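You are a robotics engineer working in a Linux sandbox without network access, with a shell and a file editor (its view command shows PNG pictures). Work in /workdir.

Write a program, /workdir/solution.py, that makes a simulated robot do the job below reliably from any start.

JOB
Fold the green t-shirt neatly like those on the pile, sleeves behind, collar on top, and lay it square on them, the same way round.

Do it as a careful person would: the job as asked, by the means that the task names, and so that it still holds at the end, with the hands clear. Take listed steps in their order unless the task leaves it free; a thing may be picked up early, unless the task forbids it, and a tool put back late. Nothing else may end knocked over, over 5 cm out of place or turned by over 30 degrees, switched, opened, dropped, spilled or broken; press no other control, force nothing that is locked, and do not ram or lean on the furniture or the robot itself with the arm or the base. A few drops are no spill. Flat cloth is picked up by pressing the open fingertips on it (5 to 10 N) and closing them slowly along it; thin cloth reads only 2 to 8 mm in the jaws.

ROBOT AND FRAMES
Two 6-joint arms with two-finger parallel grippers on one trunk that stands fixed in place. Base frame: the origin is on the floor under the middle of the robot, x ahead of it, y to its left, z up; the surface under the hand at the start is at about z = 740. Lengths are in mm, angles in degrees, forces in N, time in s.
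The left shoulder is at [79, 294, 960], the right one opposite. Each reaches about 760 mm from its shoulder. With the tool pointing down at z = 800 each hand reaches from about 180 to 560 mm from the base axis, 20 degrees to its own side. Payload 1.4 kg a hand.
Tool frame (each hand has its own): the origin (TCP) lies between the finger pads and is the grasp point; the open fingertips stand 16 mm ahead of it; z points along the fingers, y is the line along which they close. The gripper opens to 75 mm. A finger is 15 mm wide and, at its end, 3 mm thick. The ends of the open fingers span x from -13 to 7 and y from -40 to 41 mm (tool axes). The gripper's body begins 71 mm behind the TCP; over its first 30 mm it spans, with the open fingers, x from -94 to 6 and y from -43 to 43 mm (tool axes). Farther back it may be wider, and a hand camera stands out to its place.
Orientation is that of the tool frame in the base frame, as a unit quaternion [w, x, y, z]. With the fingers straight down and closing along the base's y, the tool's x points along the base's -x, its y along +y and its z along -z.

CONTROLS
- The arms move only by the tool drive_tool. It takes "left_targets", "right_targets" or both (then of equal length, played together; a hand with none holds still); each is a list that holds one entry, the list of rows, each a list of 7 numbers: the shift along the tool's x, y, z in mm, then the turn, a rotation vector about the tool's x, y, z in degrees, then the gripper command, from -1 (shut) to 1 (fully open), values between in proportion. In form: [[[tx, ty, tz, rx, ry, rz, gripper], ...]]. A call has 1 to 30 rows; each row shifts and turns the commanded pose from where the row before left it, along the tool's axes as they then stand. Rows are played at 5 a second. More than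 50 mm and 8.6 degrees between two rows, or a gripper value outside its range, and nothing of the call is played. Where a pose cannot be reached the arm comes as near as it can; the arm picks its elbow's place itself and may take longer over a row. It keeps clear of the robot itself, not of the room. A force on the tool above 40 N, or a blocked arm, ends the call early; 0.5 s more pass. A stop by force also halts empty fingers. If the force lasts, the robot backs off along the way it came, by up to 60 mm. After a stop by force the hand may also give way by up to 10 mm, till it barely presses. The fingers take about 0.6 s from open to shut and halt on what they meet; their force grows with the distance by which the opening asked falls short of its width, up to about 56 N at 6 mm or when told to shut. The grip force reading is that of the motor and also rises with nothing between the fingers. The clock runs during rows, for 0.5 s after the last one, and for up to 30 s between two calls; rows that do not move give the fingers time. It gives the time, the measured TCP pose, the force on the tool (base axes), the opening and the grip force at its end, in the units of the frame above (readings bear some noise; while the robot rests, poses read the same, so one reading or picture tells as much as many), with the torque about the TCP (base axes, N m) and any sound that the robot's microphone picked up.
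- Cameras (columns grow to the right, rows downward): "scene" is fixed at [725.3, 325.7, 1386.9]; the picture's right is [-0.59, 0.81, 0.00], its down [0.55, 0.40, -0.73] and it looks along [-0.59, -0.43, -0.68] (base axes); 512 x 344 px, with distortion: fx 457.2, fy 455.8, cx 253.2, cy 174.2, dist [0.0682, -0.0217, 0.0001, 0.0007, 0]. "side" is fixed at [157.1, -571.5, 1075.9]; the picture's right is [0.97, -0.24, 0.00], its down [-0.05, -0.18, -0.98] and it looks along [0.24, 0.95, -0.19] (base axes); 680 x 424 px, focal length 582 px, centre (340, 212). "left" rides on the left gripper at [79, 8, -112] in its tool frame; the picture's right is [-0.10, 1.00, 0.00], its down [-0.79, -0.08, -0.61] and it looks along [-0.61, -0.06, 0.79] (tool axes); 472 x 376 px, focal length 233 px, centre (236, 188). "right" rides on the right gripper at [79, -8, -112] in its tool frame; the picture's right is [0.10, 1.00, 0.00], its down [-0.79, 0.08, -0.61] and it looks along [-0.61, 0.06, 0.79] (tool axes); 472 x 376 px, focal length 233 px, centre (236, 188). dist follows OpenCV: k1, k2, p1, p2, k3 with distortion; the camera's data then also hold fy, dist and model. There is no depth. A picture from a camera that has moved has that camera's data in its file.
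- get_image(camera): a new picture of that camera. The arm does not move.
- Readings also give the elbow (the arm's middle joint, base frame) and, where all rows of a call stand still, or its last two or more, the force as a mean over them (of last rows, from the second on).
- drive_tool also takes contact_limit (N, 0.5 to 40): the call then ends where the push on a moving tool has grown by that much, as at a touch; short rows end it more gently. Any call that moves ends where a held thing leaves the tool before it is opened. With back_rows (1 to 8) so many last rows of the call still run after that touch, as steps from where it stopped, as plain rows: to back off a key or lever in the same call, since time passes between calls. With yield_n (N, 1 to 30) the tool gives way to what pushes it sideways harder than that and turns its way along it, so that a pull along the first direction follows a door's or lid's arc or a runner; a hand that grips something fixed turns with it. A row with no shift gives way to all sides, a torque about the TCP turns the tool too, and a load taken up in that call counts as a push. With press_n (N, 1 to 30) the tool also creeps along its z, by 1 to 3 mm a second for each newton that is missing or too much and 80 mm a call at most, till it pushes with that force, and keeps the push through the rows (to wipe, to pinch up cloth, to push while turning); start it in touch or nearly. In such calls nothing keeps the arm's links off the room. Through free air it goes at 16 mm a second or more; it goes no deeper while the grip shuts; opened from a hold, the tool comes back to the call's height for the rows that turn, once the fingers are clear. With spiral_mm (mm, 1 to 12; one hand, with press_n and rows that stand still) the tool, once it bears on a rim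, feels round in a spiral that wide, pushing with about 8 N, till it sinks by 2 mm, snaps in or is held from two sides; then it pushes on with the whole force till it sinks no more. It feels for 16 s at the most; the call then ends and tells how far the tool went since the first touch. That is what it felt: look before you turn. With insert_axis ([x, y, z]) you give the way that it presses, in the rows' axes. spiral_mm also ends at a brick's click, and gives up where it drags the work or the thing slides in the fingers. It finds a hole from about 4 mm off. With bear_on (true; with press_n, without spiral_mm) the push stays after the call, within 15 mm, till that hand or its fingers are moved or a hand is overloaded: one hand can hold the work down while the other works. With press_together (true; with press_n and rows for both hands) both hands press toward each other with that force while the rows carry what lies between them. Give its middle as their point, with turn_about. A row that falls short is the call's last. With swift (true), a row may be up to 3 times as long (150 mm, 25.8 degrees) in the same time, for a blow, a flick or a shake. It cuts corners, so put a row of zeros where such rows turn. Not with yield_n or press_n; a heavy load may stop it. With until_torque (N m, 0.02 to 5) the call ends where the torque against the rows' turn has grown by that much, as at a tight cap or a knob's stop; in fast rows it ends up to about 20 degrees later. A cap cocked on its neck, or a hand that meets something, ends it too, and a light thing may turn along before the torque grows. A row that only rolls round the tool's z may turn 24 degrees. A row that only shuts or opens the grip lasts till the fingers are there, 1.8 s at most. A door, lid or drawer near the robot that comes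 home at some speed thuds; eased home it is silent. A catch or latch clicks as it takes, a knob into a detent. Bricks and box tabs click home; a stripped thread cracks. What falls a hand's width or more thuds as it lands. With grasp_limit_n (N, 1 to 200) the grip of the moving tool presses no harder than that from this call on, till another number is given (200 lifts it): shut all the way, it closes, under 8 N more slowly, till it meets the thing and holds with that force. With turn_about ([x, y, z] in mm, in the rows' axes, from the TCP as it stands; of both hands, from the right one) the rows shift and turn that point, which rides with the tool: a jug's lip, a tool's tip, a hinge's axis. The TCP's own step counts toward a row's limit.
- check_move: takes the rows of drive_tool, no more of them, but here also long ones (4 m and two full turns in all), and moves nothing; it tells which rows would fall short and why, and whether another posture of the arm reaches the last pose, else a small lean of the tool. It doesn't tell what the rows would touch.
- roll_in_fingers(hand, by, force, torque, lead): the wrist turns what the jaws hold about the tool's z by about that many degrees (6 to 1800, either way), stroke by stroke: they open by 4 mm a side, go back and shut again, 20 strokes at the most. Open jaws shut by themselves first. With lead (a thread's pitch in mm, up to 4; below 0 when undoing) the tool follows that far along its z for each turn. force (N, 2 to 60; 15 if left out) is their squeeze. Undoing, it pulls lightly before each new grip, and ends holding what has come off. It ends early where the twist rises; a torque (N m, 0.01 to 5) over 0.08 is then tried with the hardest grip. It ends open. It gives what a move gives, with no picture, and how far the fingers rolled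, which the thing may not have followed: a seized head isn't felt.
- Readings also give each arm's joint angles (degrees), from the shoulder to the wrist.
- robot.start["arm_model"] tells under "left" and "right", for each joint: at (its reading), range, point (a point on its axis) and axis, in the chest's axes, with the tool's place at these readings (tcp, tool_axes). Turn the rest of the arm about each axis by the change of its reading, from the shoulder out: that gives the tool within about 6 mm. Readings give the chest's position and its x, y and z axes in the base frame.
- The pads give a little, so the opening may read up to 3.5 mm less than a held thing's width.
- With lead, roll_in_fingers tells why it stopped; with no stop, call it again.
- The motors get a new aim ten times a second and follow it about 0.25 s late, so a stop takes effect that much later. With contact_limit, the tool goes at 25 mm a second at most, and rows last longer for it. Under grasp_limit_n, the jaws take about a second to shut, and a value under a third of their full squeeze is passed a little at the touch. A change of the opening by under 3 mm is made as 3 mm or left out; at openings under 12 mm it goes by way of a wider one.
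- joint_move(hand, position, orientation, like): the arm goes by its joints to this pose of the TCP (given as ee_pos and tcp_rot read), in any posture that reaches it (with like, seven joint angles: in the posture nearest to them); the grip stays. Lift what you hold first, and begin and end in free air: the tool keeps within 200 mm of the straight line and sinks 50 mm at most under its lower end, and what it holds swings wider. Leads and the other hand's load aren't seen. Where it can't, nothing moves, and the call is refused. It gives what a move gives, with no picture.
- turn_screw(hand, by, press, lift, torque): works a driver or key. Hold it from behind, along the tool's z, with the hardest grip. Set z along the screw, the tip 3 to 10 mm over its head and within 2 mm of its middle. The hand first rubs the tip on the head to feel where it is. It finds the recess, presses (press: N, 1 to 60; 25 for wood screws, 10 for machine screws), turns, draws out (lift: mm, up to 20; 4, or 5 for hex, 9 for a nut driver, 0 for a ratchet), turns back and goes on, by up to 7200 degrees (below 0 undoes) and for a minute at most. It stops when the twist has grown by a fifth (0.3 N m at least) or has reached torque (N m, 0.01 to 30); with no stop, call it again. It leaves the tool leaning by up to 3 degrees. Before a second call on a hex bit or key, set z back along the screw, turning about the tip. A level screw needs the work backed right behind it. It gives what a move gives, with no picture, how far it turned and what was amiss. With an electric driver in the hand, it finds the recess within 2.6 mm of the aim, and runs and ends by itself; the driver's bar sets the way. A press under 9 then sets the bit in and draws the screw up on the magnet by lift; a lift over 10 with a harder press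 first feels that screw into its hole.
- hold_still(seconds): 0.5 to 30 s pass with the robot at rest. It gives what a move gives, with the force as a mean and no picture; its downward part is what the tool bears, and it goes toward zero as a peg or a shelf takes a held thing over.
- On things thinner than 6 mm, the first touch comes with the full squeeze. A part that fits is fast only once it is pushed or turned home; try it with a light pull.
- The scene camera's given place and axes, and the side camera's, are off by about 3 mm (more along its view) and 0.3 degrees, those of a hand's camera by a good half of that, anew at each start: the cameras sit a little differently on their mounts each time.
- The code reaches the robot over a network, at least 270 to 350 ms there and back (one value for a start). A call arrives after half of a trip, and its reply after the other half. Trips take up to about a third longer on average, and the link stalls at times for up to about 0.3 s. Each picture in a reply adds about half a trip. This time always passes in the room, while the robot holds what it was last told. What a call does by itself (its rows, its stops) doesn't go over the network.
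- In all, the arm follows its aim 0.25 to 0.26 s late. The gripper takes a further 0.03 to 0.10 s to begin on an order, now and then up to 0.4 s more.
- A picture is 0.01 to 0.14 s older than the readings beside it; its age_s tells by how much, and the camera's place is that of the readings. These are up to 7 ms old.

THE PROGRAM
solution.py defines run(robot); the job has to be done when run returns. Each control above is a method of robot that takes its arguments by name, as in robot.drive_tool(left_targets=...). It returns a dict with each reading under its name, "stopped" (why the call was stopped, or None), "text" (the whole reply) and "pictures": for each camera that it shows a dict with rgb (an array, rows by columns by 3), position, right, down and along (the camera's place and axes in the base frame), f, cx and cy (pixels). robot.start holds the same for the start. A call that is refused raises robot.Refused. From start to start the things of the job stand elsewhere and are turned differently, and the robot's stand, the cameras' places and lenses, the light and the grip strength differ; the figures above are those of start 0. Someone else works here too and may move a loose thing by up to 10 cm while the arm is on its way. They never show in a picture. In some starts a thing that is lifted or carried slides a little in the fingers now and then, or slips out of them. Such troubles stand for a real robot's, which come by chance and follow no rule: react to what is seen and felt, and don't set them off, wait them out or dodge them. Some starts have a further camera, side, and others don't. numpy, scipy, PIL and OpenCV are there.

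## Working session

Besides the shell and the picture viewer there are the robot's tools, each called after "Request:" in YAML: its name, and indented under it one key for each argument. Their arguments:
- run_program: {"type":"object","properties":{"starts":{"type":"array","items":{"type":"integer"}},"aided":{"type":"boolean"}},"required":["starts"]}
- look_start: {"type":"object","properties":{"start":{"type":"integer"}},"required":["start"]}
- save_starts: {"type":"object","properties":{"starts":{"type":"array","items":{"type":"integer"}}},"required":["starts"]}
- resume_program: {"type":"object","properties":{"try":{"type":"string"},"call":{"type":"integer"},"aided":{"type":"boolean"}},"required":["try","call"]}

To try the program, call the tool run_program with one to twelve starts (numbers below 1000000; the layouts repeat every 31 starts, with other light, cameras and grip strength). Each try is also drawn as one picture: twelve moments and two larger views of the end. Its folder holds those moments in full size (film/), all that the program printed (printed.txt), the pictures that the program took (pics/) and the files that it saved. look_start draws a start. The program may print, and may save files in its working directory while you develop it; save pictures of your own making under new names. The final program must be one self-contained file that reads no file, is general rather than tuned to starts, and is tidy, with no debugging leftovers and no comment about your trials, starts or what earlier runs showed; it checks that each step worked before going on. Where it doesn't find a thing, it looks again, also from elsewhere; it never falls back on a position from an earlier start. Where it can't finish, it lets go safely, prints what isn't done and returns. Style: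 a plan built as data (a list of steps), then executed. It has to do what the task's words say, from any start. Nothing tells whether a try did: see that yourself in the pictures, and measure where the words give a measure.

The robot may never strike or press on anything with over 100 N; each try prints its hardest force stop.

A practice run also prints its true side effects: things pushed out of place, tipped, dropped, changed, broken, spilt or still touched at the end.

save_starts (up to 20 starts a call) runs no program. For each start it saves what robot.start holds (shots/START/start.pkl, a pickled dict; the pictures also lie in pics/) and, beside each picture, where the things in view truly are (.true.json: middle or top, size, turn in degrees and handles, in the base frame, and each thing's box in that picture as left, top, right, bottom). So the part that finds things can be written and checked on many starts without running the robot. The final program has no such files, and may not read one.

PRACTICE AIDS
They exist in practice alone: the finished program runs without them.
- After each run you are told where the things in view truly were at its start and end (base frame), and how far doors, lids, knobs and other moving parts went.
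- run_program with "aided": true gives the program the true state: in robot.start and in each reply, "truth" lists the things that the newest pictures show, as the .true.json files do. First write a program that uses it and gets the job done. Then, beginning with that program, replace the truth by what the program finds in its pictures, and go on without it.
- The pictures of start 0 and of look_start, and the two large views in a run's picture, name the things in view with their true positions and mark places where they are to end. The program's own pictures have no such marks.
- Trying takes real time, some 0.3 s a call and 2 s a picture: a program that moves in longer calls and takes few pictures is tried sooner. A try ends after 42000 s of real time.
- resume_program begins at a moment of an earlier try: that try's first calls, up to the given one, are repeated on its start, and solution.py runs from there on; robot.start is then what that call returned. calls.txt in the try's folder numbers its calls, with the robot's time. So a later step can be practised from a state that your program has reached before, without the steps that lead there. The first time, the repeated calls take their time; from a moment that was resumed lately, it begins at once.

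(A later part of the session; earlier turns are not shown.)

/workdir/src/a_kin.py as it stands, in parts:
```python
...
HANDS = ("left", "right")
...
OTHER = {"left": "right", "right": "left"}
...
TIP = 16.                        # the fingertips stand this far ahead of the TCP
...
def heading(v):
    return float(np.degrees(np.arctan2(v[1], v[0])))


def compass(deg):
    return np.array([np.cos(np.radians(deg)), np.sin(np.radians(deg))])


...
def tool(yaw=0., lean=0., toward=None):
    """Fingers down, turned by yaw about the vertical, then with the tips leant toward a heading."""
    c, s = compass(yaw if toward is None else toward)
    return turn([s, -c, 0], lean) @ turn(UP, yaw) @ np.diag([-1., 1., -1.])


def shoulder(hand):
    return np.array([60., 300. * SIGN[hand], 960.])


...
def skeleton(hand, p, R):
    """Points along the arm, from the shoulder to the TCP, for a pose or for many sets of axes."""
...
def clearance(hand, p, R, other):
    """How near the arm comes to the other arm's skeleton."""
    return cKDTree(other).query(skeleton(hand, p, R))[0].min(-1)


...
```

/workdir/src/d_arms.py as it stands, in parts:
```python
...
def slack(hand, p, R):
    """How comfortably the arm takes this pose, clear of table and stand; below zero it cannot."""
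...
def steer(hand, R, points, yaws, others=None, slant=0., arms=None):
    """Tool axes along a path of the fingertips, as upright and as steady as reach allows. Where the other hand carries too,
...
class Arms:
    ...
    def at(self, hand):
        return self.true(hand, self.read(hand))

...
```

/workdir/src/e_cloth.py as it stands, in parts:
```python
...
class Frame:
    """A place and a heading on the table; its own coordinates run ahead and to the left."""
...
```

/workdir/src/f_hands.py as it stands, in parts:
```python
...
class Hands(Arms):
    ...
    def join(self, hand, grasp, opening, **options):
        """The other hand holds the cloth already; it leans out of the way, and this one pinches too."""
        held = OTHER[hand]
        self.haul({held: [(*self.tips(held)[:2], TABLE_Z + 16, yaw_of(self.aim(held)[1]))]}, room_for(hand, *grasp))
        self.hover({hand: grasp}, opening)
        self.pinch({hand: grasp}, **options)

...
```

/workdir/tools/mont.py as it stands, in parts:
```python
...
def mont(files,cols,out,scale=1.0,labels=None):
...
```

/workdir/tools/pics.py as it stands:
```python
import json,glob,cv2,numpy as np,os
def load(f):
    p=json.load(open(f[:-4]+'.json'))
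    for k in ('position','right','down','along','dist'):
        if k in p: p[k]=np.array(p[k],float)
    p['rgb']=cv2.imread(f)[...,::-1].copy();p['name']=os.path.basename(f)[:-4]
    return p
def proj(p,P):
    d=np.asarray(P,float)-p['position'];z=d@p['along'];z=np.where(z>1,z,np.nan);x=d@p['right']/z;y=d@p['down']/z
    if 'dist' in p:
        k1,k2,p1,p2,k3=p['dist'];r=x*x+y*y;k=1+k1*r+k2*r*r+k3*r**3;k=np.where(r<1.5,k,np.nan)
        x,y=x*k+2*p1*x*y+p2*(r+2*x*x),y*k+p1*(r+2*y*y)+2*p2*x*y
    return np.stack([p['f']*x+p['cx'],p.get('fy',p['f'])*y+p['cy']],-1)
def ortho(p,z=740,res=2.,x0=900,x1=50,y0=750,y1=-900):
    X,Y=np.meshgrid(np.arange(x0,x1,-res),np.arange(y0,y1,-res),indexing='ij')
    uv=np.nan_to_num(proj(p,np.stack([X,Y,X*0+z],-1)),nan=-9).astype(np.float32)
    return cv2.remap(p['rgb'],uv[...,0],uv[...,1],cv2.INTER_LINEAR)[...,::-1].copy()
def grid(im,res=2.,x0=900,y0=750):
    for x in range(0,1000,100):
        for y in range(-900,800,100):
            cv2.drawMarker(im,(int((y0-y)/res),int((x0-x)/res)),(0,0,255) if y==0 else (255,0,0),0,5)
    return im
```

View /workdir/v/a.png

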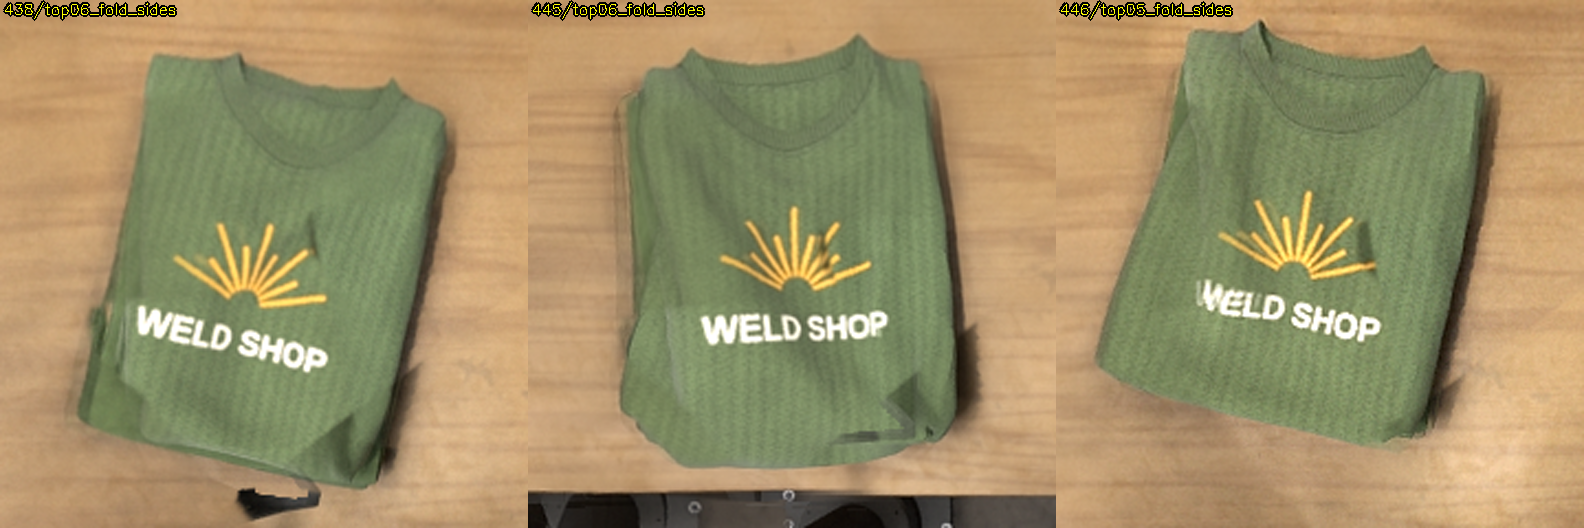

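View /workdir/runs/034_start438/film.png

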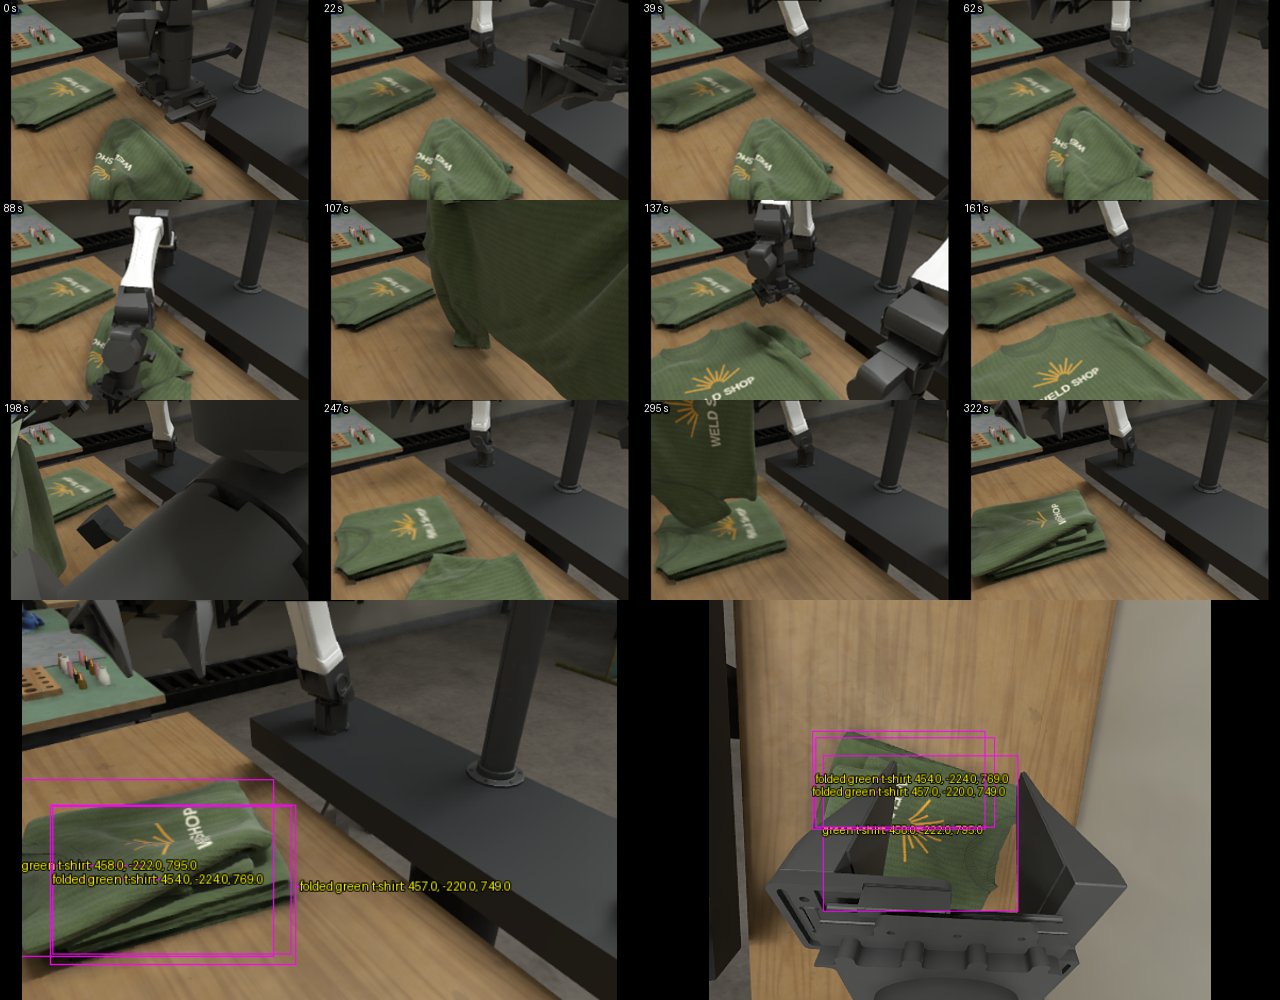

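```bash
cd /workdir && cat tools/mont.py; ls runs/034_start438/pics | tail -22; cat runs/034_start438/printed.txt | tail -30; python3 - <<'E'
import cv2,sys
sys.path.insert(0,'tools')
from mont import mont
import glob
ims=[cv2.imread(sorted(glob.glob('runs/034_start%d/film/11*'%s))[0]) for s in (438,445,446)]
print([i.shape for i in ims])
mont(ims,2,'v/a.png',1.5,['438','445','446'])
E
```

```text
import sys,cv2,numpy as np
def mont(files,cols,out,scale=1.0,labels=None):
    ims=[cv2.imread(f) if isinstance(f,str) else f for f in files]
    ims=[cv2.resize(i,None,fx=scale,fy=scale,interpolation=cv2.INTER_AREA if scale<1 else cv2.INTER_CUBIC) for i in ims]
    h=max(i.shape[0] for i in ims);w=max(i.shape[1] for i in ims)
    rows=(len(ims)+cols-1)//cols
    M=np.zeros((rows*h,cols*w,3),np.uint8)
    for k,i in enumerate(ims):
        if i.ndim==2: i=cv2.cvtColor(i,cv2.COLOR_GRAY2BGR)
        i=i.copy()
        l=labels[k] if labels else (files[k].split('/')[-1][:-4] if isinstance(files[k],str) else str(k))
        cv2.putText(i,l,(3,14),0,0.5,(0,0,0),3);cv2.putText(i,l,(3,14),0,0.5,(0,255,255),1)
        M[k//cols*h:k//cols*h+i.shape[0],k%cols*w:k%cols*w+i.shape[1]]=i
    cv2.imwrite(out,M)
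if __name__=='__main__':
    mont(sys.argv[4:],int(sys.argv[2]),sys.argv[1],float(sys.argv[3]))
236_scene.json
236_scene.png
240_right.json
240_right.png
242_right.json
242_right.png
244_left.json
244_left.png
245_right.json
245_right.png
248_left.json
248_left.png
249_right.json
249_right.png
251_left.json
251_left.png
252_right.json
252_right.png
254_left.json
254_left.png
255_right.json
255_right.png
span 543; span 435; staging [440, -210] -10.0; span 318; stack [462, -222] -12 L369 W273 neck-6 fill0.98; home [27, 252] -22
[(400, 640, 3), (400, 640, 3), (400, 640, 3)]
```

View /workdir/v/a.png

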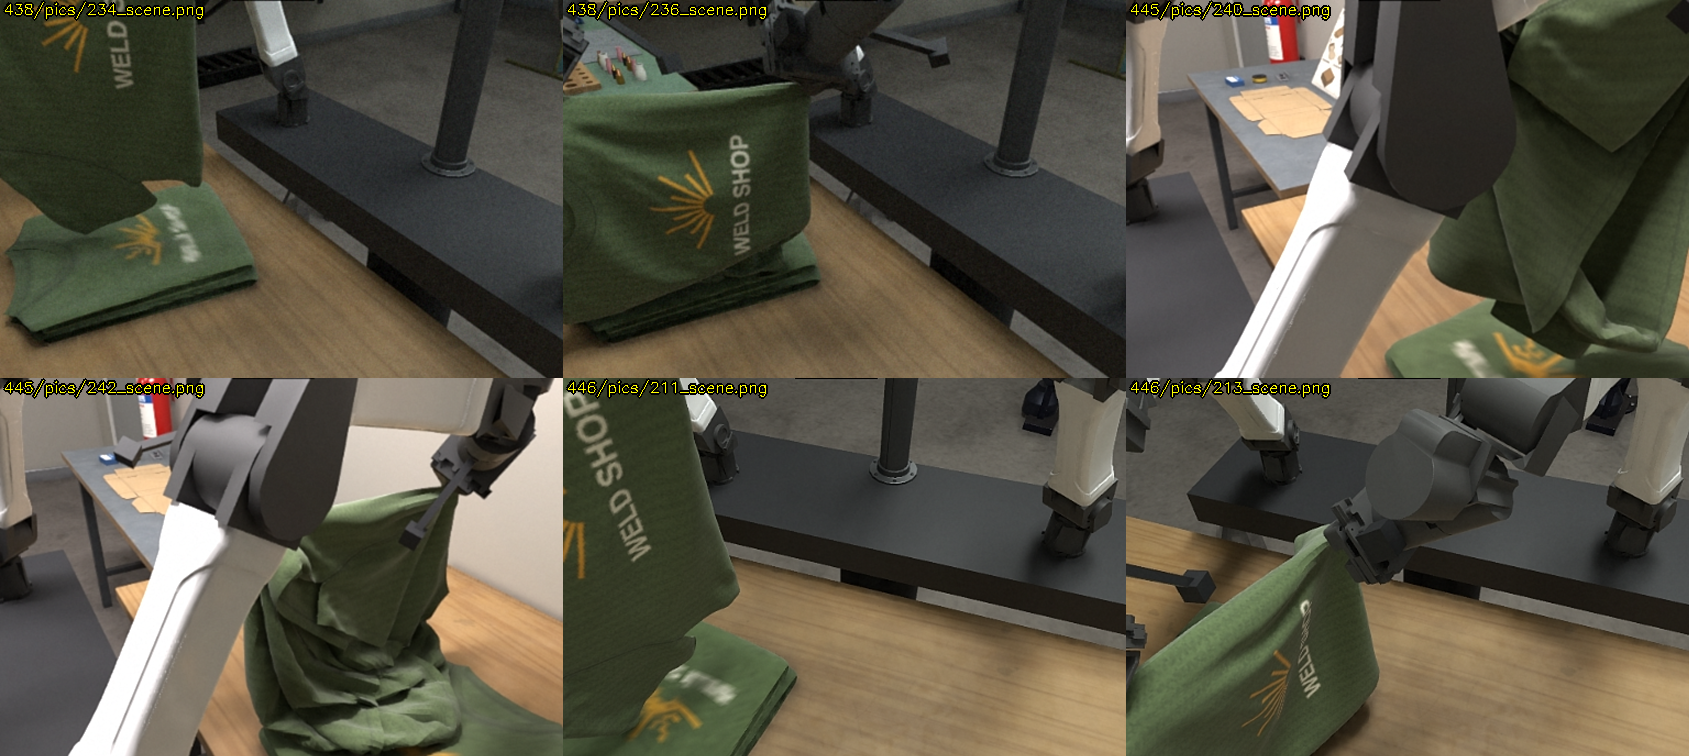

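```bash
cd /workdir; for s in 438 445 446; do ls runs/034_start$s/pics | grep -E 'scene.png|side.png' | tr '\n' ' '; echo; done; python3 - <<'E'
import cv2,sys
sys.path.insert(0,'tools')
from mont import mont
import glob
fs=[]
for s in (438,445,446):
    fs+=sorted(glob.glob('runs/034_start%d/pics/*scene.png'%s))[-2:]
mont(fs,3,'v/a.png',1.1,[f[14:] for f in fs])
E
```

```text
000_scene.png 000_side.png 054_scene.png 100_scene.png 165_scene.png 234_scene.png 236_scene.png 
000_scene.png 000_side.png 053_scene.png 099_scene.png 167_scene.png 240_scene.png 242_scene.png 
000_scene.png 000_side.png 053_scene.png 071_scene.png 137_scene.png 211_scene.png 213_scene.png 
```

View /workdir/v/a.png

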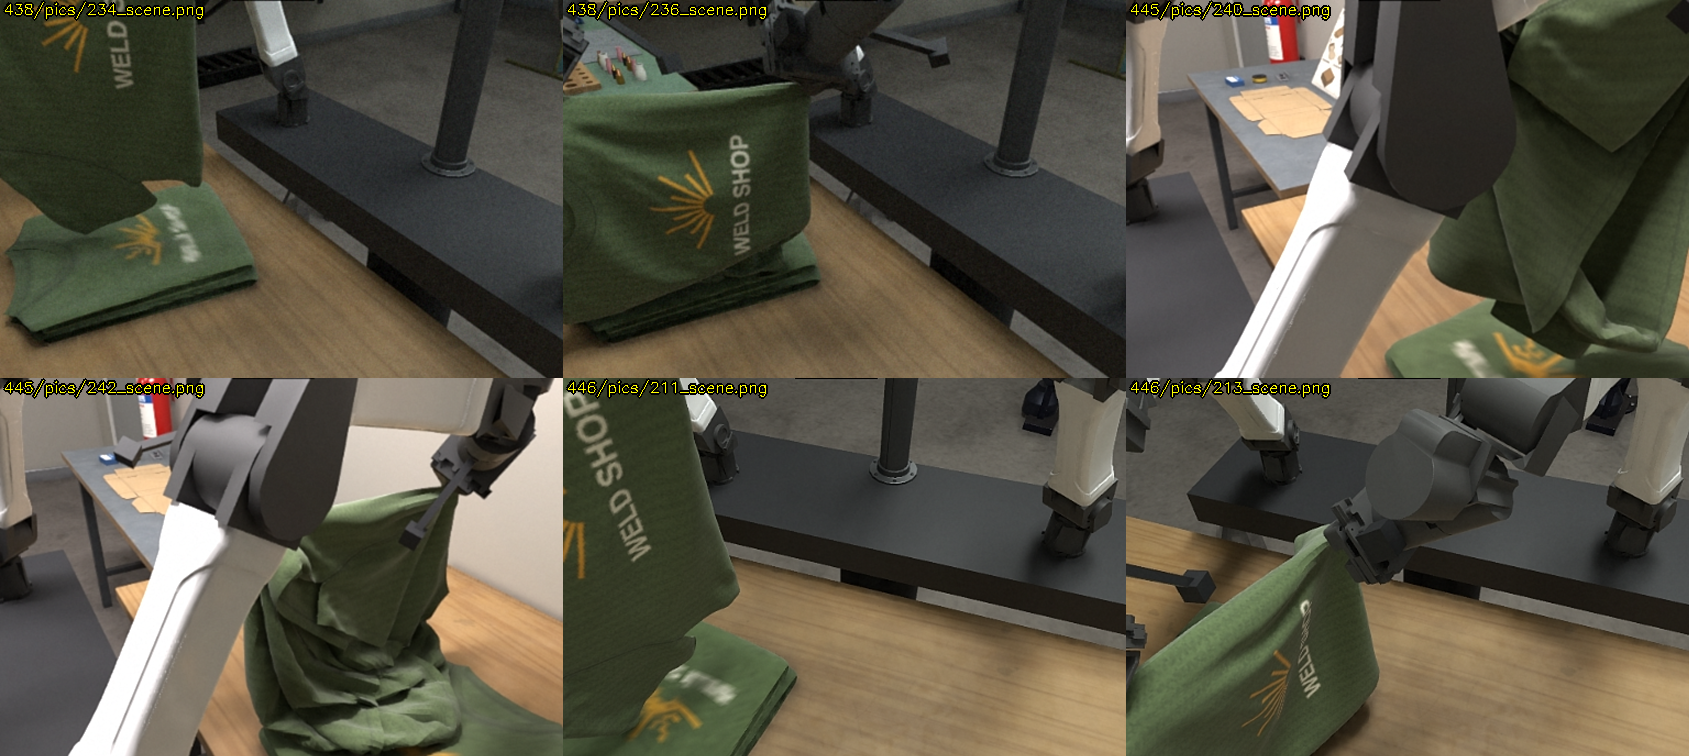

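```bash
cd /workdir && ls shots/0 shots/0/pics; cat shots/0/pics/000_scene.true.json | head -c 2500; echo; tail -15 runs/034_start438/calls.txt | cut -c1-200; cat tools/lib.py; cat tools/dry.py
```

```text
shots/0:
pics
start.pkl

shots/0/pics:
000_left.json
000_left.png
000_left.true.json
000_right.json
000_right.png
000_right.true.json
000_scene.json
000_scene.png
000_scene.true.json
000_side.json
000_side.png
000_side.true.json
{"time_s": 0.0, "things": [{"name": "green t-shirt", "centre": [424.0, 78.0, 761.0], "corners": [[355.0, -146.0, 750.0], [509.0, -30.0, 753.0], [542.0, 249.0, 741.0], [332.0, 219.0, 746.0]], "top_z": 818.0, "own_corners": [[334.0, 193.0, 741.0], [448.0, 83.0, 745.0], [302.0, 122.0, 744.0], [417.0, 260.0, 741.0]], "lies_open": 0.24, "neck": [537.0, 116.0, 741.0], "box": [145, 210, 364, 349]}]}
207 307.8 s get_image
208 309.7 s drive_tool
209 310.1 s get_image
210 312.6 s drive_tool
211 313.1 s get_image
212 313.7 s get_image
213 315.3 s drive_tool
214 315.7 s get_image
215 316.3 s get_image
216 318.0 s drive_tool
217 318.4 s get_image
218 319.0 s get_image
219 320.6 s drive_tool
220 320.9 s get_image
221 321.5 s get_image
import sys,glob,pickle,json,os,time
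sys.path.insert(0,'/workdir/tools')
from pics import load
from mont import mont
for _f in sorted(glob.glob('/workdir/src/[a-z]_*.py')): exec(compile(open(_f).read(),_f,'exec'))
np.set_printoptions(precision=2,suppress=True,linewidth=200)
def start_of(n): return pickle.load(open(f'/workdir/shots/{n%31}/start.pkl','rb'))
def views_of(rig,fs): return [rig.view(f[:-4].split('_')[-1],load(f)) for f in fs]
def rig_of(d):
    rig=Rig.__new__(Rig);n=d.rstrip('/').split('start')[1]
    rig.__dict__.update(pickle.load(open((glob.glob(d+'/rig.pkl') or sorted(glob.glob(f'/workdir/runs/*_start{n}/rig.pkl')))[-1],'rb')));return rig
def sweep_of(npz):
    """rig and views behind a topNN file"""
    d=os.path.dirname(npz);rig=rig_of(d);calls=np.load(npz)['calls']
    looks=[int(l.split()[0]) for l in open(d+'/calls.txt') if 'get_image' in l]
    fs=[f for f in sorted(glob.glob(d+'/pics/*.png'),key=lambda f:int(os.path.basename(f).split('_')[0])) if not os.path.basename(f).startswith('000_')]
    m=dict(zip(looks[::-1],fs[::-1]));return rig,views_of(rig,[m[c] for c in calls])
"""dry.py layout... : runs the dev build of solution.py against a fake robot and a fake world"""
import sys,os,pickle,time,numpy as np,cv2,io,contextlib
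from scipy.spatial.transform import Rotation as Rot
src=open('/workdir/solution.py').read();LAY=pickle.load(open('/workdir/layouts.pkl','rb'));S=pickle.load(open('/workdir/shapes.pkl','rb'))
HALF=np.array([(0,0),(130,0),(200,-50),(300,-40),(300,0),(350,150),(368,166),(338,200),(338,280),(368,314),(350,330),(300,460),(0,470)],float)
BODY=lambda w:np.array([(-410,-232),(20,-235),(10,-290),(110,-320),(220,-240),(262,-74),(235,0),(200,w),(-400,w)],float)
LAY[19]['pile'][:]=[373,-344,1]
for n in map(int,sys.argv[1:]) if sys.argv[1:] else sorted(LAY):
    d=f'/tmp/dry/x_start{n}';os.makedirs(d,exist_ok=True);os.chdir(d);open('log.txt','w')
    G={'__name__':'sol'};exec(compile(src,'solution.py','exec'),G);L=LAY[n%31];spin=G['spin'];step=G['STEP']
    st=pickle.load(open(f'/workdir/shots/{n%31}/start.pkl','rb'));W=dict(shirt=L['heap'].copy(),pile=L['pile'].copy(),awake=0)
    class Fake:
        class Refused(Exception): pass
        start=dict(st);clock=0
        pose={h:(np.array(st[h+'_ee_pos'],float),G['quat'](st[h+'_tcp_rot'])) for h in G['HANDS']};gap={'left':75,'right':75}
        def reply(s,text=''):
            r=dict(s.start,clock=s.clock,stopped=None,text=text)
            for h,(p,R) in s.pose.items():
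                q=Rot.from_matrix(R).as_quat();r[h+'_ee_pos']=list(p);r[h+'_tcp_rot']=[q[3],*q[:3]];r[h+'_finger_gap']=s.gap[h]
            return r
        def drive_tool(s,**k):
            m=3 if k.get('swift') else 1;was=dict(s.pose)
            for h in G['HANDS']:
                if h+'_targets' not in k: continue
                rows=k[h+'_targets'][0];assert 1<=len(rows)<=30
                for r in rows:
                    assert np.linalg.norm(r[:3])<=50*m and np.linalg.norm(r[3:6])<=8.6*m and -1<=r[6]<=1,r
                    p,R=s.pose[h];s.pose[h]=(p+R@r[:3],R@Rot.from_rotvec(r[3:6],degrees=True).as_matrix());s.gap[h]=max(6,37.5*(1+r[6]))
            s.clock+=.2*len(rows)+.8
            if min(s.gap.values())<10: W['awake']+=.2*len(rows)+.8
            (p0,R0),(p1,R1)=was['right'],s.pose['right'];t0,t1=p0+16*R0[:,2],p1+16*R1[:,2]
            if step[0] in('fetch_pile','make_room') and max(t0[2],t1[2])<765: W['pile']+=[*(t1-t0)[:2],(G['yaw_of'](R1)-G['yaw_of'](R0))*.72];W['pile'][:2]-=22*G['unit']((t1-t0)[:2])*(np.linalg.norm((t1-t0)[:2])>30)
            if step[0]=='return_pile' and max(t0[2],t1[2])<748: y=G['yaw_of'](R1)-90;W['pile']=np.r_[t1[:2]-148*G['compass'](y+90),y]
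            return s.reply()
        def hold_still(s,seconds): s.clock+=seconds;return s.reply()
        def get_image(s,camera): return dict(stopped=None,text='',clock=s.clock,pictures={camera:st['pictures'][camera]})
    def top(self,views,table,z=743):
        c=W['pile'];self.cloth=G['footprint'](c[:2]+S['pile']@spin(c[2]).T)
        if W['shirt'] is not None: self.cloth|=G['footprint'](W['shirt'])
        self.seen=np.ones_like(self.cloth);self.print=G['footprint'](G['Frame'](c[:2] if W['shirt'] is None or 'text' not in W else W['text'].at(52),0).box(50,100))
    G['TopView'].__init__=top
    G['Rig'].fit=lambda self,V:(self.x.__setitem__(slice(0,4),L['table']),.9)[1]
    G['read_lettering']=lambda v,sign,z:W['text'] if hasattr(v,'call') and W.get('hov')==v.call-1 or step[0] in('spread',) else None
    hov=G['Hands'].hover
    def hovered(s,*a,**k): hov(s,*a,**k);W['hov']=G['_calls'][0]
    G['Hands'].hover=hovered
    H=G['Hands'];span,tips,release,haul=H.span,H.tips,H.release,H.haul
    H.span=lambda s:min(span(s),{'spread':556,'fold_across':412}.get(step[0],305))
    H.tips=lambda s,h:np.maximum(tips(s,h),[-1e9,-1e9,779 if step[0] in('fetch_pile','make_room') else 0])
    def hauled(s,tracks,*aa):
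        a={h:s.tips(h)[:2] for h in tracks};haul(s,tracks,*aa)
        if step[0]=='draw_heap_near':
            sh=s.tips('right')[:2]-a['right'];ax=ax0=G['heading'](W['shirt'].mean(0)-a['right'])
            for _ in range(8): ax-=np.degrees(G['compass'](ax+90)@sh/8/350)
            W['shirt']=a['right']+sh+(W['shirt']-a['right'])@spin(ax-ax0).T
    def released(s,*hands,**k):
        m=(s.at('left')[0]+s.at('right')[0])[:2]/2;r=s.at('right')[0][:2];hd=G['heading'](m-r)-90;release(s,*hands,**k);W['awake']+=5
        F=G['Frame']
        if step[0]=='spread': W['text']=F(m+[-166,-93],-93.5);W['shirt']=W['text'].origin+BODY(200)@spin(-93.5).T
        if step[0]=='straighten': W['text']=F((r[0]+208,W['text'].origin[1]),-90);W['shirt']=W['text'].origin+BODY(238)@spin(-90).T
        if step[0]=='fold_across': W['shirt']=r+(HALF-[18,20])@spin(hd).T;W['text']=F(F(r,hd).at(76,220),hd)
        if step[0]=='fold_sides': W['shirt']=None
    H.haul,H.release=hauled,released
    t=time.time();f=Fake();o=io.StringIO()
    with contextlib.redirect_stdout(o): G['run'](f)
    flags=[];cur=''
    import re
    for l in open('log.txt'):
        if l.startswith('=='): cur=l[3:-1]
        flags+=['%s:%s %s'%(cur,l.split()[0],m) for m in re.findall(r'(?:NEAR|SLACK|LOWX|DIP) -?\d+',l)]
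    flags=[x for x in flags if 'DIP 877' not in x and 'SLACK -1' != x[-8:]]
    print(n,'sim',round(f.clock),'awake',round(W['awake']),'cpu',round(time.time()-t),flags,re.sub(r'(span|A|stack) [^;]*;','',o.getvalue()).strip()[-330:],flush=True)
```

```bash
cd /workdir && python3 - <<'E'
import cv2,sys
sys.path.insert(0,'tools')
from mont import mont
import glob
ims=[];L=[]
for s in (438,445,446):
    fs=sorted(glob.glob('runs/034_start%d/pics/*_left.png'%s))[-4:-2]+sorted(glob.glob('runs/034_start%d/pics/*_right.png'%s))[-6:-5]+sorted(glob.glob('runs/034_start%d/pics/*_right.png'%s))[-3:-2]
    for f in fs: ims.append(cv2.imread(f));L.append(f[14:])
mont(ims,4,'v/a.png',1.0,L)
E
```

```text
(no output)
```

View /workdir/v/a.png

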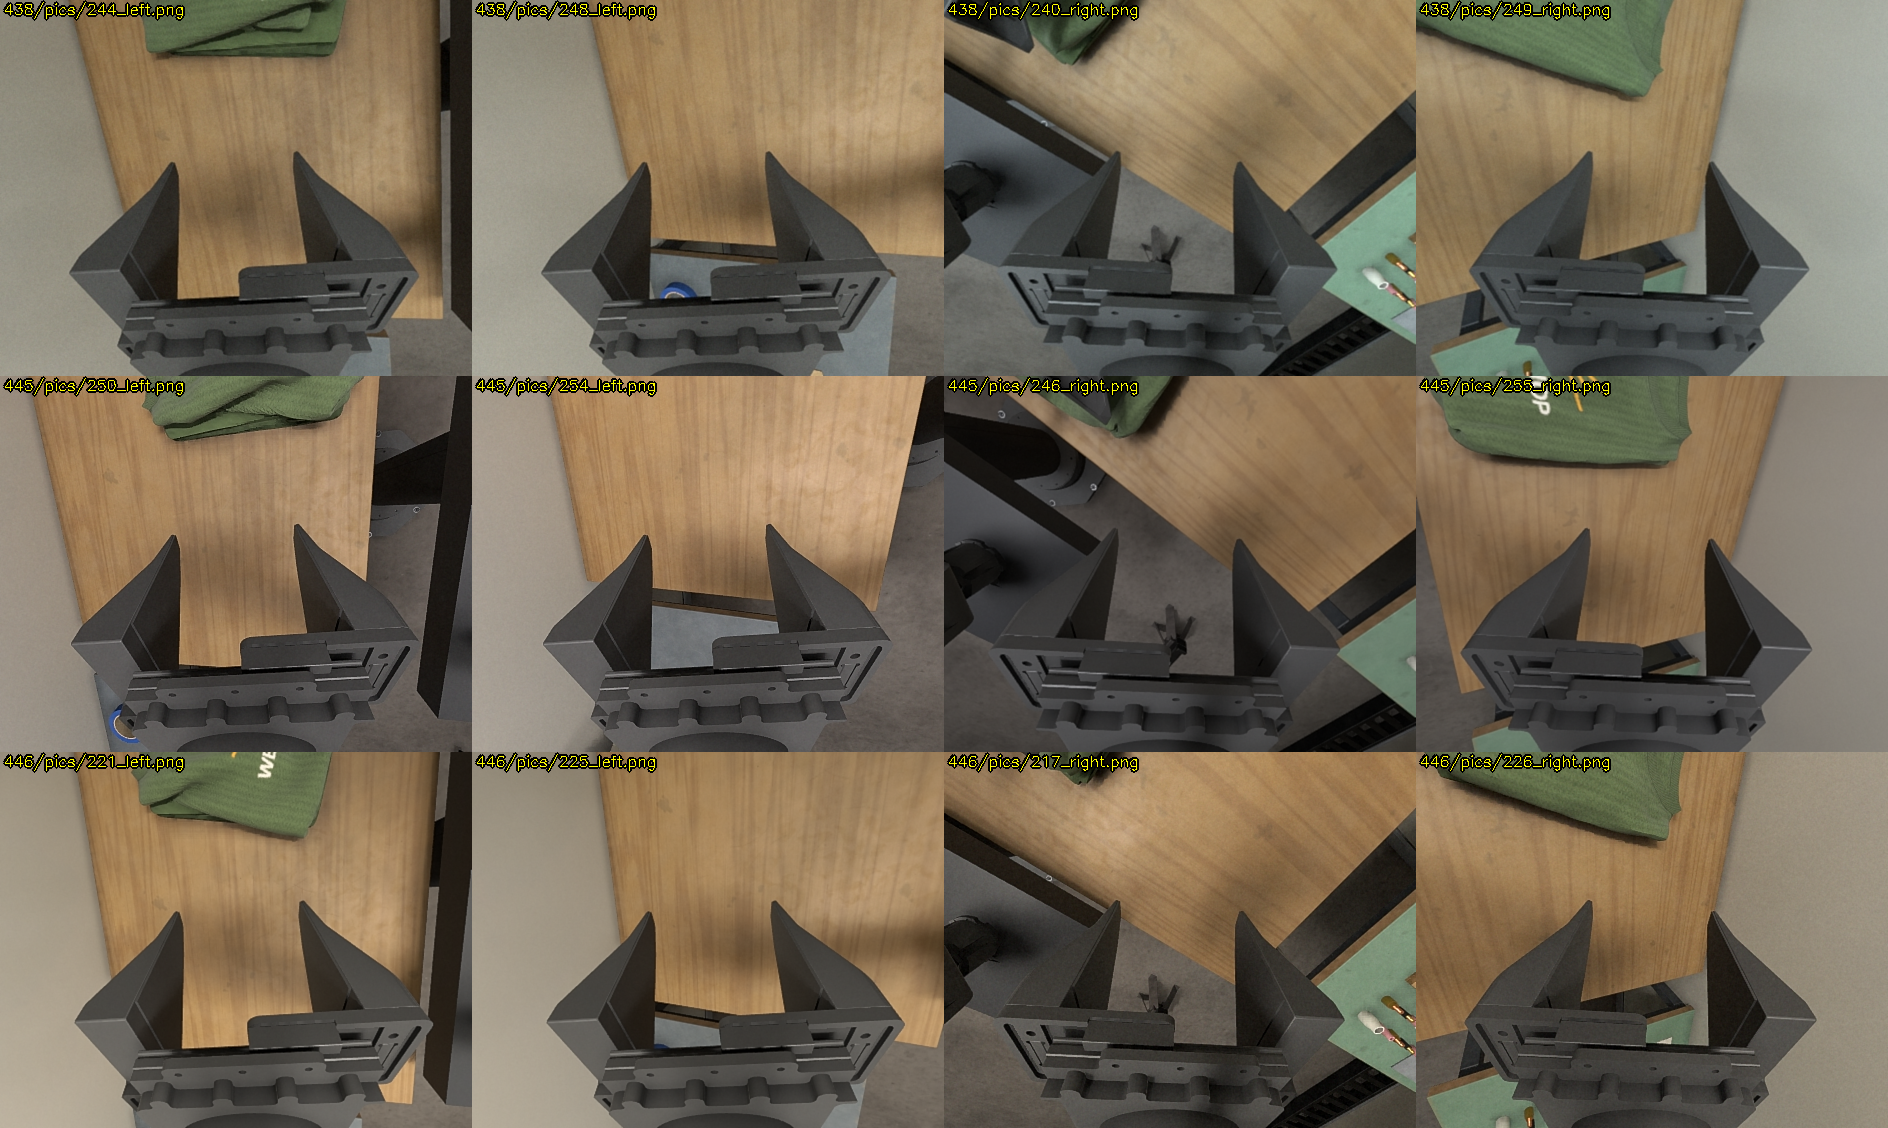

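```bash
cd /workdir && python3 - <<'E'
import cv2,sys,numpy as np
sys.path.insert(0,'tools')
from mont import mont
g=lambda im:np.uint8(255*(im/255.)**.65)
a=cv2.imread('runs/034_start438/pics/234_scene.png')[60:330,0:270]
b=cv2.imread('runs/034_start438/pics/236_scene.png')[60:330,0:270]
c=cv2.resize(cv2.imread('runs/034_start438/film/11_322s.png')[100:400,22:322],(270,270),interpolation=cv2.INTER_AREA)
mont([g(a),g(b),g(c)],3,'v/a.png',2.3,['hang','turn','end'])
E
```

```text
(no output)
```

View /workdir/v/a.png

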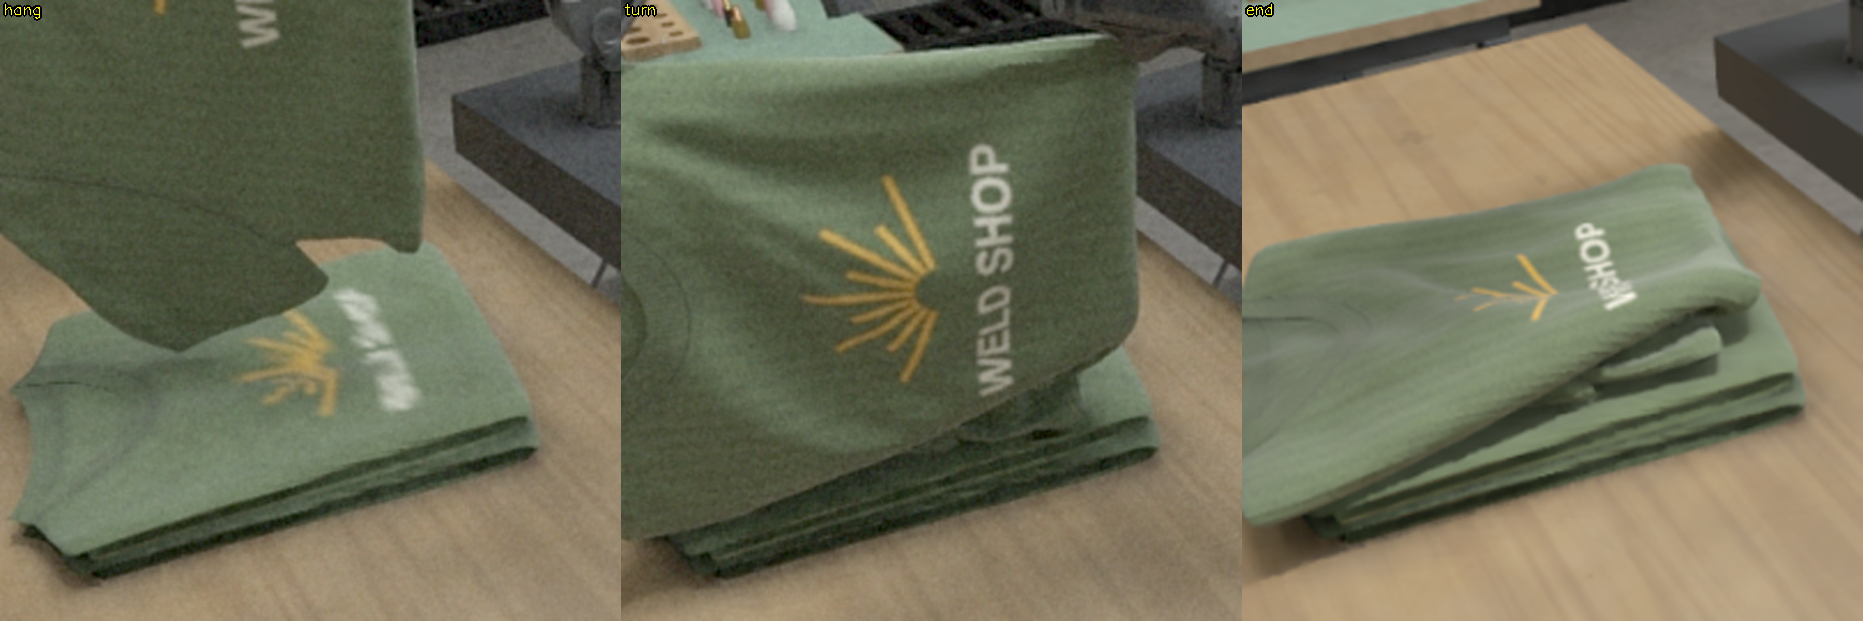

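```bash
cd /workdir && cat > /tmp/e1.py <<'E'
from lib import *
def both(B,A,hd,slant=(-10,-38)):
    P={'left':B,'right':A};yaw={'left':hd,'right':hd};R={}
    sk=None
    for h in ('left','right','left','right'):
        o=OTHER[h]
        arms=[skeleton(o,P[o]-TIP*R[o][:,2],R[o])] if o in R else None
        R0=R.get(h,tool(hd,50,heading(P[h]-shoulder(h))))
        for _ in range(3): R0=steer(h,R0,[P[h]],[yaw[h]],[P[o]],slant[h=='right'],arms)[0]
        R[h]=R0
    c=clearance('left',B-TIP*R['left'][:,2],R['left'],skeleton('right',A-TIP*R['right'][:,2],R['right']))
    return c,[float(slack(h,P[h]-TIP*R[h][:,2],R[h])) for h in HANDS],[np.degrees(np.arccos(-R[h][2,2])) for h in HANDS]
for pile in [Frame((449,-219),-13),Frame((476,-213),3),Frame((491,-205),-10),Frame((470,-190),-22)]:
    print(pile.origin,pile.heading)
    for H in (480,400):
      for left in (40,0,-40):
        row=[]
        for ask in (0,12,24,36):
            B=np.r_[pile.at(-165,left),779+H];A=B+280*np.r_[compass(pile.heading-ask),0]
            c,s,l=both(B,A,pile.heading-ask)
            row.append('%d: c%3d s%3.0f %3.0f l%2.0f %2.0f'%(ask,c,*s,*l))
        print('  H',H,'left',left,' | '.join(row))
E
cd tools && time python3 /tmp/e1.py 2>&1 || (cd /workdir/tools && cp /tmp/e1.py _e1.py && python3 _e1.py)
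```

```text
Traceback (most recent call last):
  File "/tmp/e1.py", line 1, in <module>
    from lib import *
ModuleNotFoundError: No module named 'lib'
[ 449. -219.] -13.0
  H 480 left 40 0: c184 s 11   6 l68 72 | 12: c209 s  8   6 l68 68 | 24: c219 s  6   9 l68 64 | 36: c241 s  6  19 l69 64
  H 480 left 0 0: c166 s 20   7 l76 72 | 12: c187 s  8   6 l72 68 | 24: c199 s  6   9 l72 64 | 36: c203 s  5   9 l72 61
  H 480 left -40 0: c160 s  6  24 l74 85 | 12: c168 s  9  21 l76 74 | 24: c175 s  6  10 l76 64 | 36: c186 s  5   8 l76 61
  H 400 left 40 0: c180 s 12   8 l54 57 | 12: c216 s  9  17 l54 57 | 24: c219 s  7   8 l54 48 | 36: c254 s  5  20 l54 49
  H 400 left 0 0: c172 s 12  12 l58 57 | 12: c196 s  9  18 l58 56 | 24: c197 s  7   8 l58 48 | 36: c229 s 13  20 l61 49
  H 400 left -40 0: c161 s 10  18 l61 61 | 12: c176 s  7  19 l61 56 | 24: c172 s 21  10 l68 49 | 36: c204 s 10  22 l64 51
[ 476. -213.] 3.0
  H 480 left 40 0: c155 s  5  17 l68 93 | 12: c167 s  9  11 l72 80 | 24: c181 s  6  17 l72 76 | 36: c185 s 20   5 l79 64
  H 480 left 0 0: c128 s 11  24 l76 91 | 12: c158 s  7   5 l76 85 | 24: c168 s 19  13 l84 76 | 36: c177 s  9  17 l79 72
  H 480 left -40 0: c105 s  6  14 l79 85 | 12: c139 s 10  16 l84 91 | 24: c158 s  6  17 l82 87 | 36: c163 s  5  12 l84 72
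  H 400 left 40 0: c157 s 21  18 l61 69 | 12: c169 s  9  10 l58 61 | 24: c184 s  6  10 l58 57 | 36: c214 s 11  18 l61 56
  H 400 left 0 0: c143 s  9  16 l61 69 | 12: c163 s  5  28 l61 72 | 24: c161 s 10   8 l64 57 | 36: c190 s  8  16 l64 57
  H 400 left -40 0: c130 s 20  21 l74 66 | 12: c150 s  8  22 l68 68 | 24: c166 s  5  22 l68 64 | 36: c170 s 10  13 l72 57
[ 491. -205.] -10.0
  H 480 left 40 0: c170 s  9  10 l69 79 | 12: c181 s  6   7 l69 72 | 24: c212 s 10  15 l72 72 | 36: c248 s  8   8 l72 64
  H 480 left 0 0: c164 s  7  16 l72 82 | 12: c180 s 20  10 l79 74 | 24: c198 s 11  16 l75 72 | 36: c221 s  9   8 l75 64
  H 480 left -40 0: c161 s  7  18 l75 91 | 12: c170 s  7  11 l75 76 | 24: c183 s  9  15 l79 72 | 36: c204 s  7   6 l79 64
  H 400 left 40 0: c176 s  7  15 l54 66 | 12: c208 s 14   5 l58 58 | 24: c229 s 11  12 l58 56 | 36: c248 s 10   6 l58 48
  H 400 left 0 0: c166 s  7  18 l58 66 | 12: c193 s 11   6 l61 58 | 24: c218 s  9  13 l61 56 | 36: c224 s  8   7 l61 49
  H 400 left -40 0: c163 s  5  23 l61 68 | 12: c180 s 10  23 l64 64 | 24: c194 s  8  15 l64 57 | 36: c197 s  6   6 l64 49
[ 470. -190.] -22.0
  H 480 left 40 0: c194 s  6   6 l64 72 | 12: c256 s 14   5 l69 68 | 24: c265 s 13  10 l69 64 | 36: c286 s 12   5 l69 57
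  H 480 left 0 0: c186 s 10  12 l69 72 | 12: c238 s  8   7 l69 68 | 24: c249 s  7  12 l69 64 | 36: c268 s  6   6 l69 57
  H 480 left -40 0: c175 s 11  16 l72 72 | 12: c199 s  9   5 l72 64 | 24: c225 s  7  15 l72 64 | 36: c246 s  6   6 l72 57
  H 400 left 40 0: c225 s 10   6 l51 58 | 12: c251 s  8  15 l51 57 | 24: c270 s  7   9 l51 48 | 36: c286 s  7  23 l51 48
  H 400 left 0 0: c208 s 10   9 l54 57 | 12: c234 s  8  18 l54 56 | 24: c257 s  6  12 l54 48 | 36: c281 s  6  25 l54 49
  H 400 left -40 0: c189 s 12  12 l58 56 | 12: c220 s  9  21 l58 56 | 24: c231 s  8  15 l58 49 | 36: c254 s  7  24 l58 49
real	0m0.035s
user	0m0.032s
sys	0m0.000s
```

```bash
cd /workdir && cat > tools/ulay.py <<'E'
"""2-D heavy elastica with friction: where does the U-lay's fold end up?"""
import numpy as np,cv2,sys
N=33
def sim(paths,cases,speed=200.):
    P=[(p,c) for p in paths for c in cases];M=len(P)
    c=np.array([k[1][0] for k in P])[:,None];mu=np.array([k[1][1] for k in P])[:,None];L=np.array([k[1][2] for k in P])[:,None];ds=L/(N-1)
    T=[];W=[]
    for p,_ in P:
        p=np.array(p,float);t=np.r_[0,np.cumsum(np.linalg.norm(np.diff(p,axis=0),axis=1))]/speed;T.append(t+.2);W.append(p[:,0]+1j*p[:,1])
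    dt=3e-4;ts=np.arange(0,max(t[-1] for t in T)+.6,dt);H=np.array([np.interp(ts,t,w.real)+1j*np.interp(ts,t,w.imag) for t,w in zip(T,W)])
    x=H[:,:1]-1j*ds*np.arange(N);v=np.zeros_like(x);anchor=x.real.copy();g=9810.;snaps=[]
    ks=381*g/(.015*12*12);kb=c**3*g/ds**3;kc=1.5e6
    for i in range(len(ts)):
        e=np.diff(x,axis=1);l=np.abs(e);u=e/l;f=(ks*(l-ds)+150*(np.diff(v,axis=1)*u.conj()).real)*u
        a=np.full_like(x,-1j*g);a[:,:-1]+=f;a[:,1:]-=f
        th=np.angle(u[:,1:]/u[:,:-1]);m=kb*np.where(np.abs(th)<.25,th,np.sign(th)*(.25+.25*(np.abs(th)-.25)))
        n=1j*u*ds/l;a[:,:-2]-=m*n[:,:-1];a[:,1:-1]+=m*(n[:,:-1]+n[:,1:]);a[:,2:]-=m*n[:,1:]
        floor=-39*np.clip((np.abs(x.real)-150)/30,0,1);pen=np.clip(floor-x.imag,0,None);Nf=np.clip(kc*pen-300*v.imag*(pen>0),0,None)
        ft=np.clip(-kc*.3*(x.real-anchor),-mu*Nf,mu*Nf);anchor=x.real+ft/(kc*.3);a+=ft+1j*Nf
        v+=dt*(a-5*v);x+=dt*v;x[:,0]=H[:,i];v[:,0]=0
        if i%1500==0 or i==len(ts)-1: snaps.append(x.copy())
    return np.array(snaps).reshape(-1,len(paths),len(cases),N)
if __name__=='__main__':
    back=[(51,213),(-15,113),(-38,66),(-108,33),(-141,15)]
    paths=[[(70,497),(95,412),(131,292)]+back,
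           [(-55,497),(20,412),(131,292)]+back,
           [(-30,450),(40,400),(150,345),(185,300),(160,255),(60,190),(-40,90),(-108,33),(-141,15)],
           [(-30,450),(40,400),(170,345),(215,300),(170,250),(60,180),(-40,90),(-108,33),(-141,15)],
           [(-30,450),(30,400),(170,345),(245,290),(170,240),(60,170),(-40,85),(-108,33),(-141,15)],
           [(-30,450),(30,400),(170,345),(260,250),(290,180),(170,170),(60,130),(-40,75),(-108,33),(-141,15)]]
    cases=[(20,.8,381),(20,.4,381),(35,.8,381),(55,.8,381),(55,.4,381),(80,.8,381),(35,.8,405),(35,.8,345)]
    S=sim(paths,cases);im=np.full((len(paths)*170,len(cases)*190,3),255,np.uint8)
    for i in range(len(paths)):
        print(i,[(round(S[-1,i,j].real.max()),round(S[-1,i,j,-1].real)) for j in range(len(cases))])
        for j in range(len(cases)):
            o=lambda z:np.int32(np.c_[j*190+70+z.real*.36,i*170+155-z.imag*.33])
            cv2.polylines(im,[o(np.array([-138,138+0j]))],False,(0,160,0),2)
            for k,s in enumerate(S[:,i,j]): cv2.polylines(im,[o(s)],False,(0,0,255) if k==len(S)-1 else (150,150,150),1,cv2.LINE_AA)
    cv2.imwrite('/workdir/v/a.png',im)
E
time python3 tools/ulay.py
```

```text
0 [(155, 84), (149, 78), (158, 90), (154, 89), (147, 79), (142, 87), (162, 74), (145, 103)]
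1 [(125, 18), (124, 17), (123, 19), (118, 18), (116, 15), (112, 19), (119, -9), (122, 58)]
2 [(141, 46), (139, 56), (133, 39), (127, 37), (127, 37), (119, 34), (123, -3), (147, 107)]
3 [(145, 62), (151, 70), (138, 52), (131, 44), (134, 51), (122, 41), (135, 21), (151, 112)]
4 [(150, 66), (152, 75), (145, 64), (135, 55), (144, 71), (120, 37), (140, 29), (149, 110)]
5 [(143, 59), (148, 65), (138, 52), (129, 40), (133, 51), (119, 35), (135, 22), (155, 123)]
real	0m2.487s
user	0m2.516s
sys	0m0.034s
```

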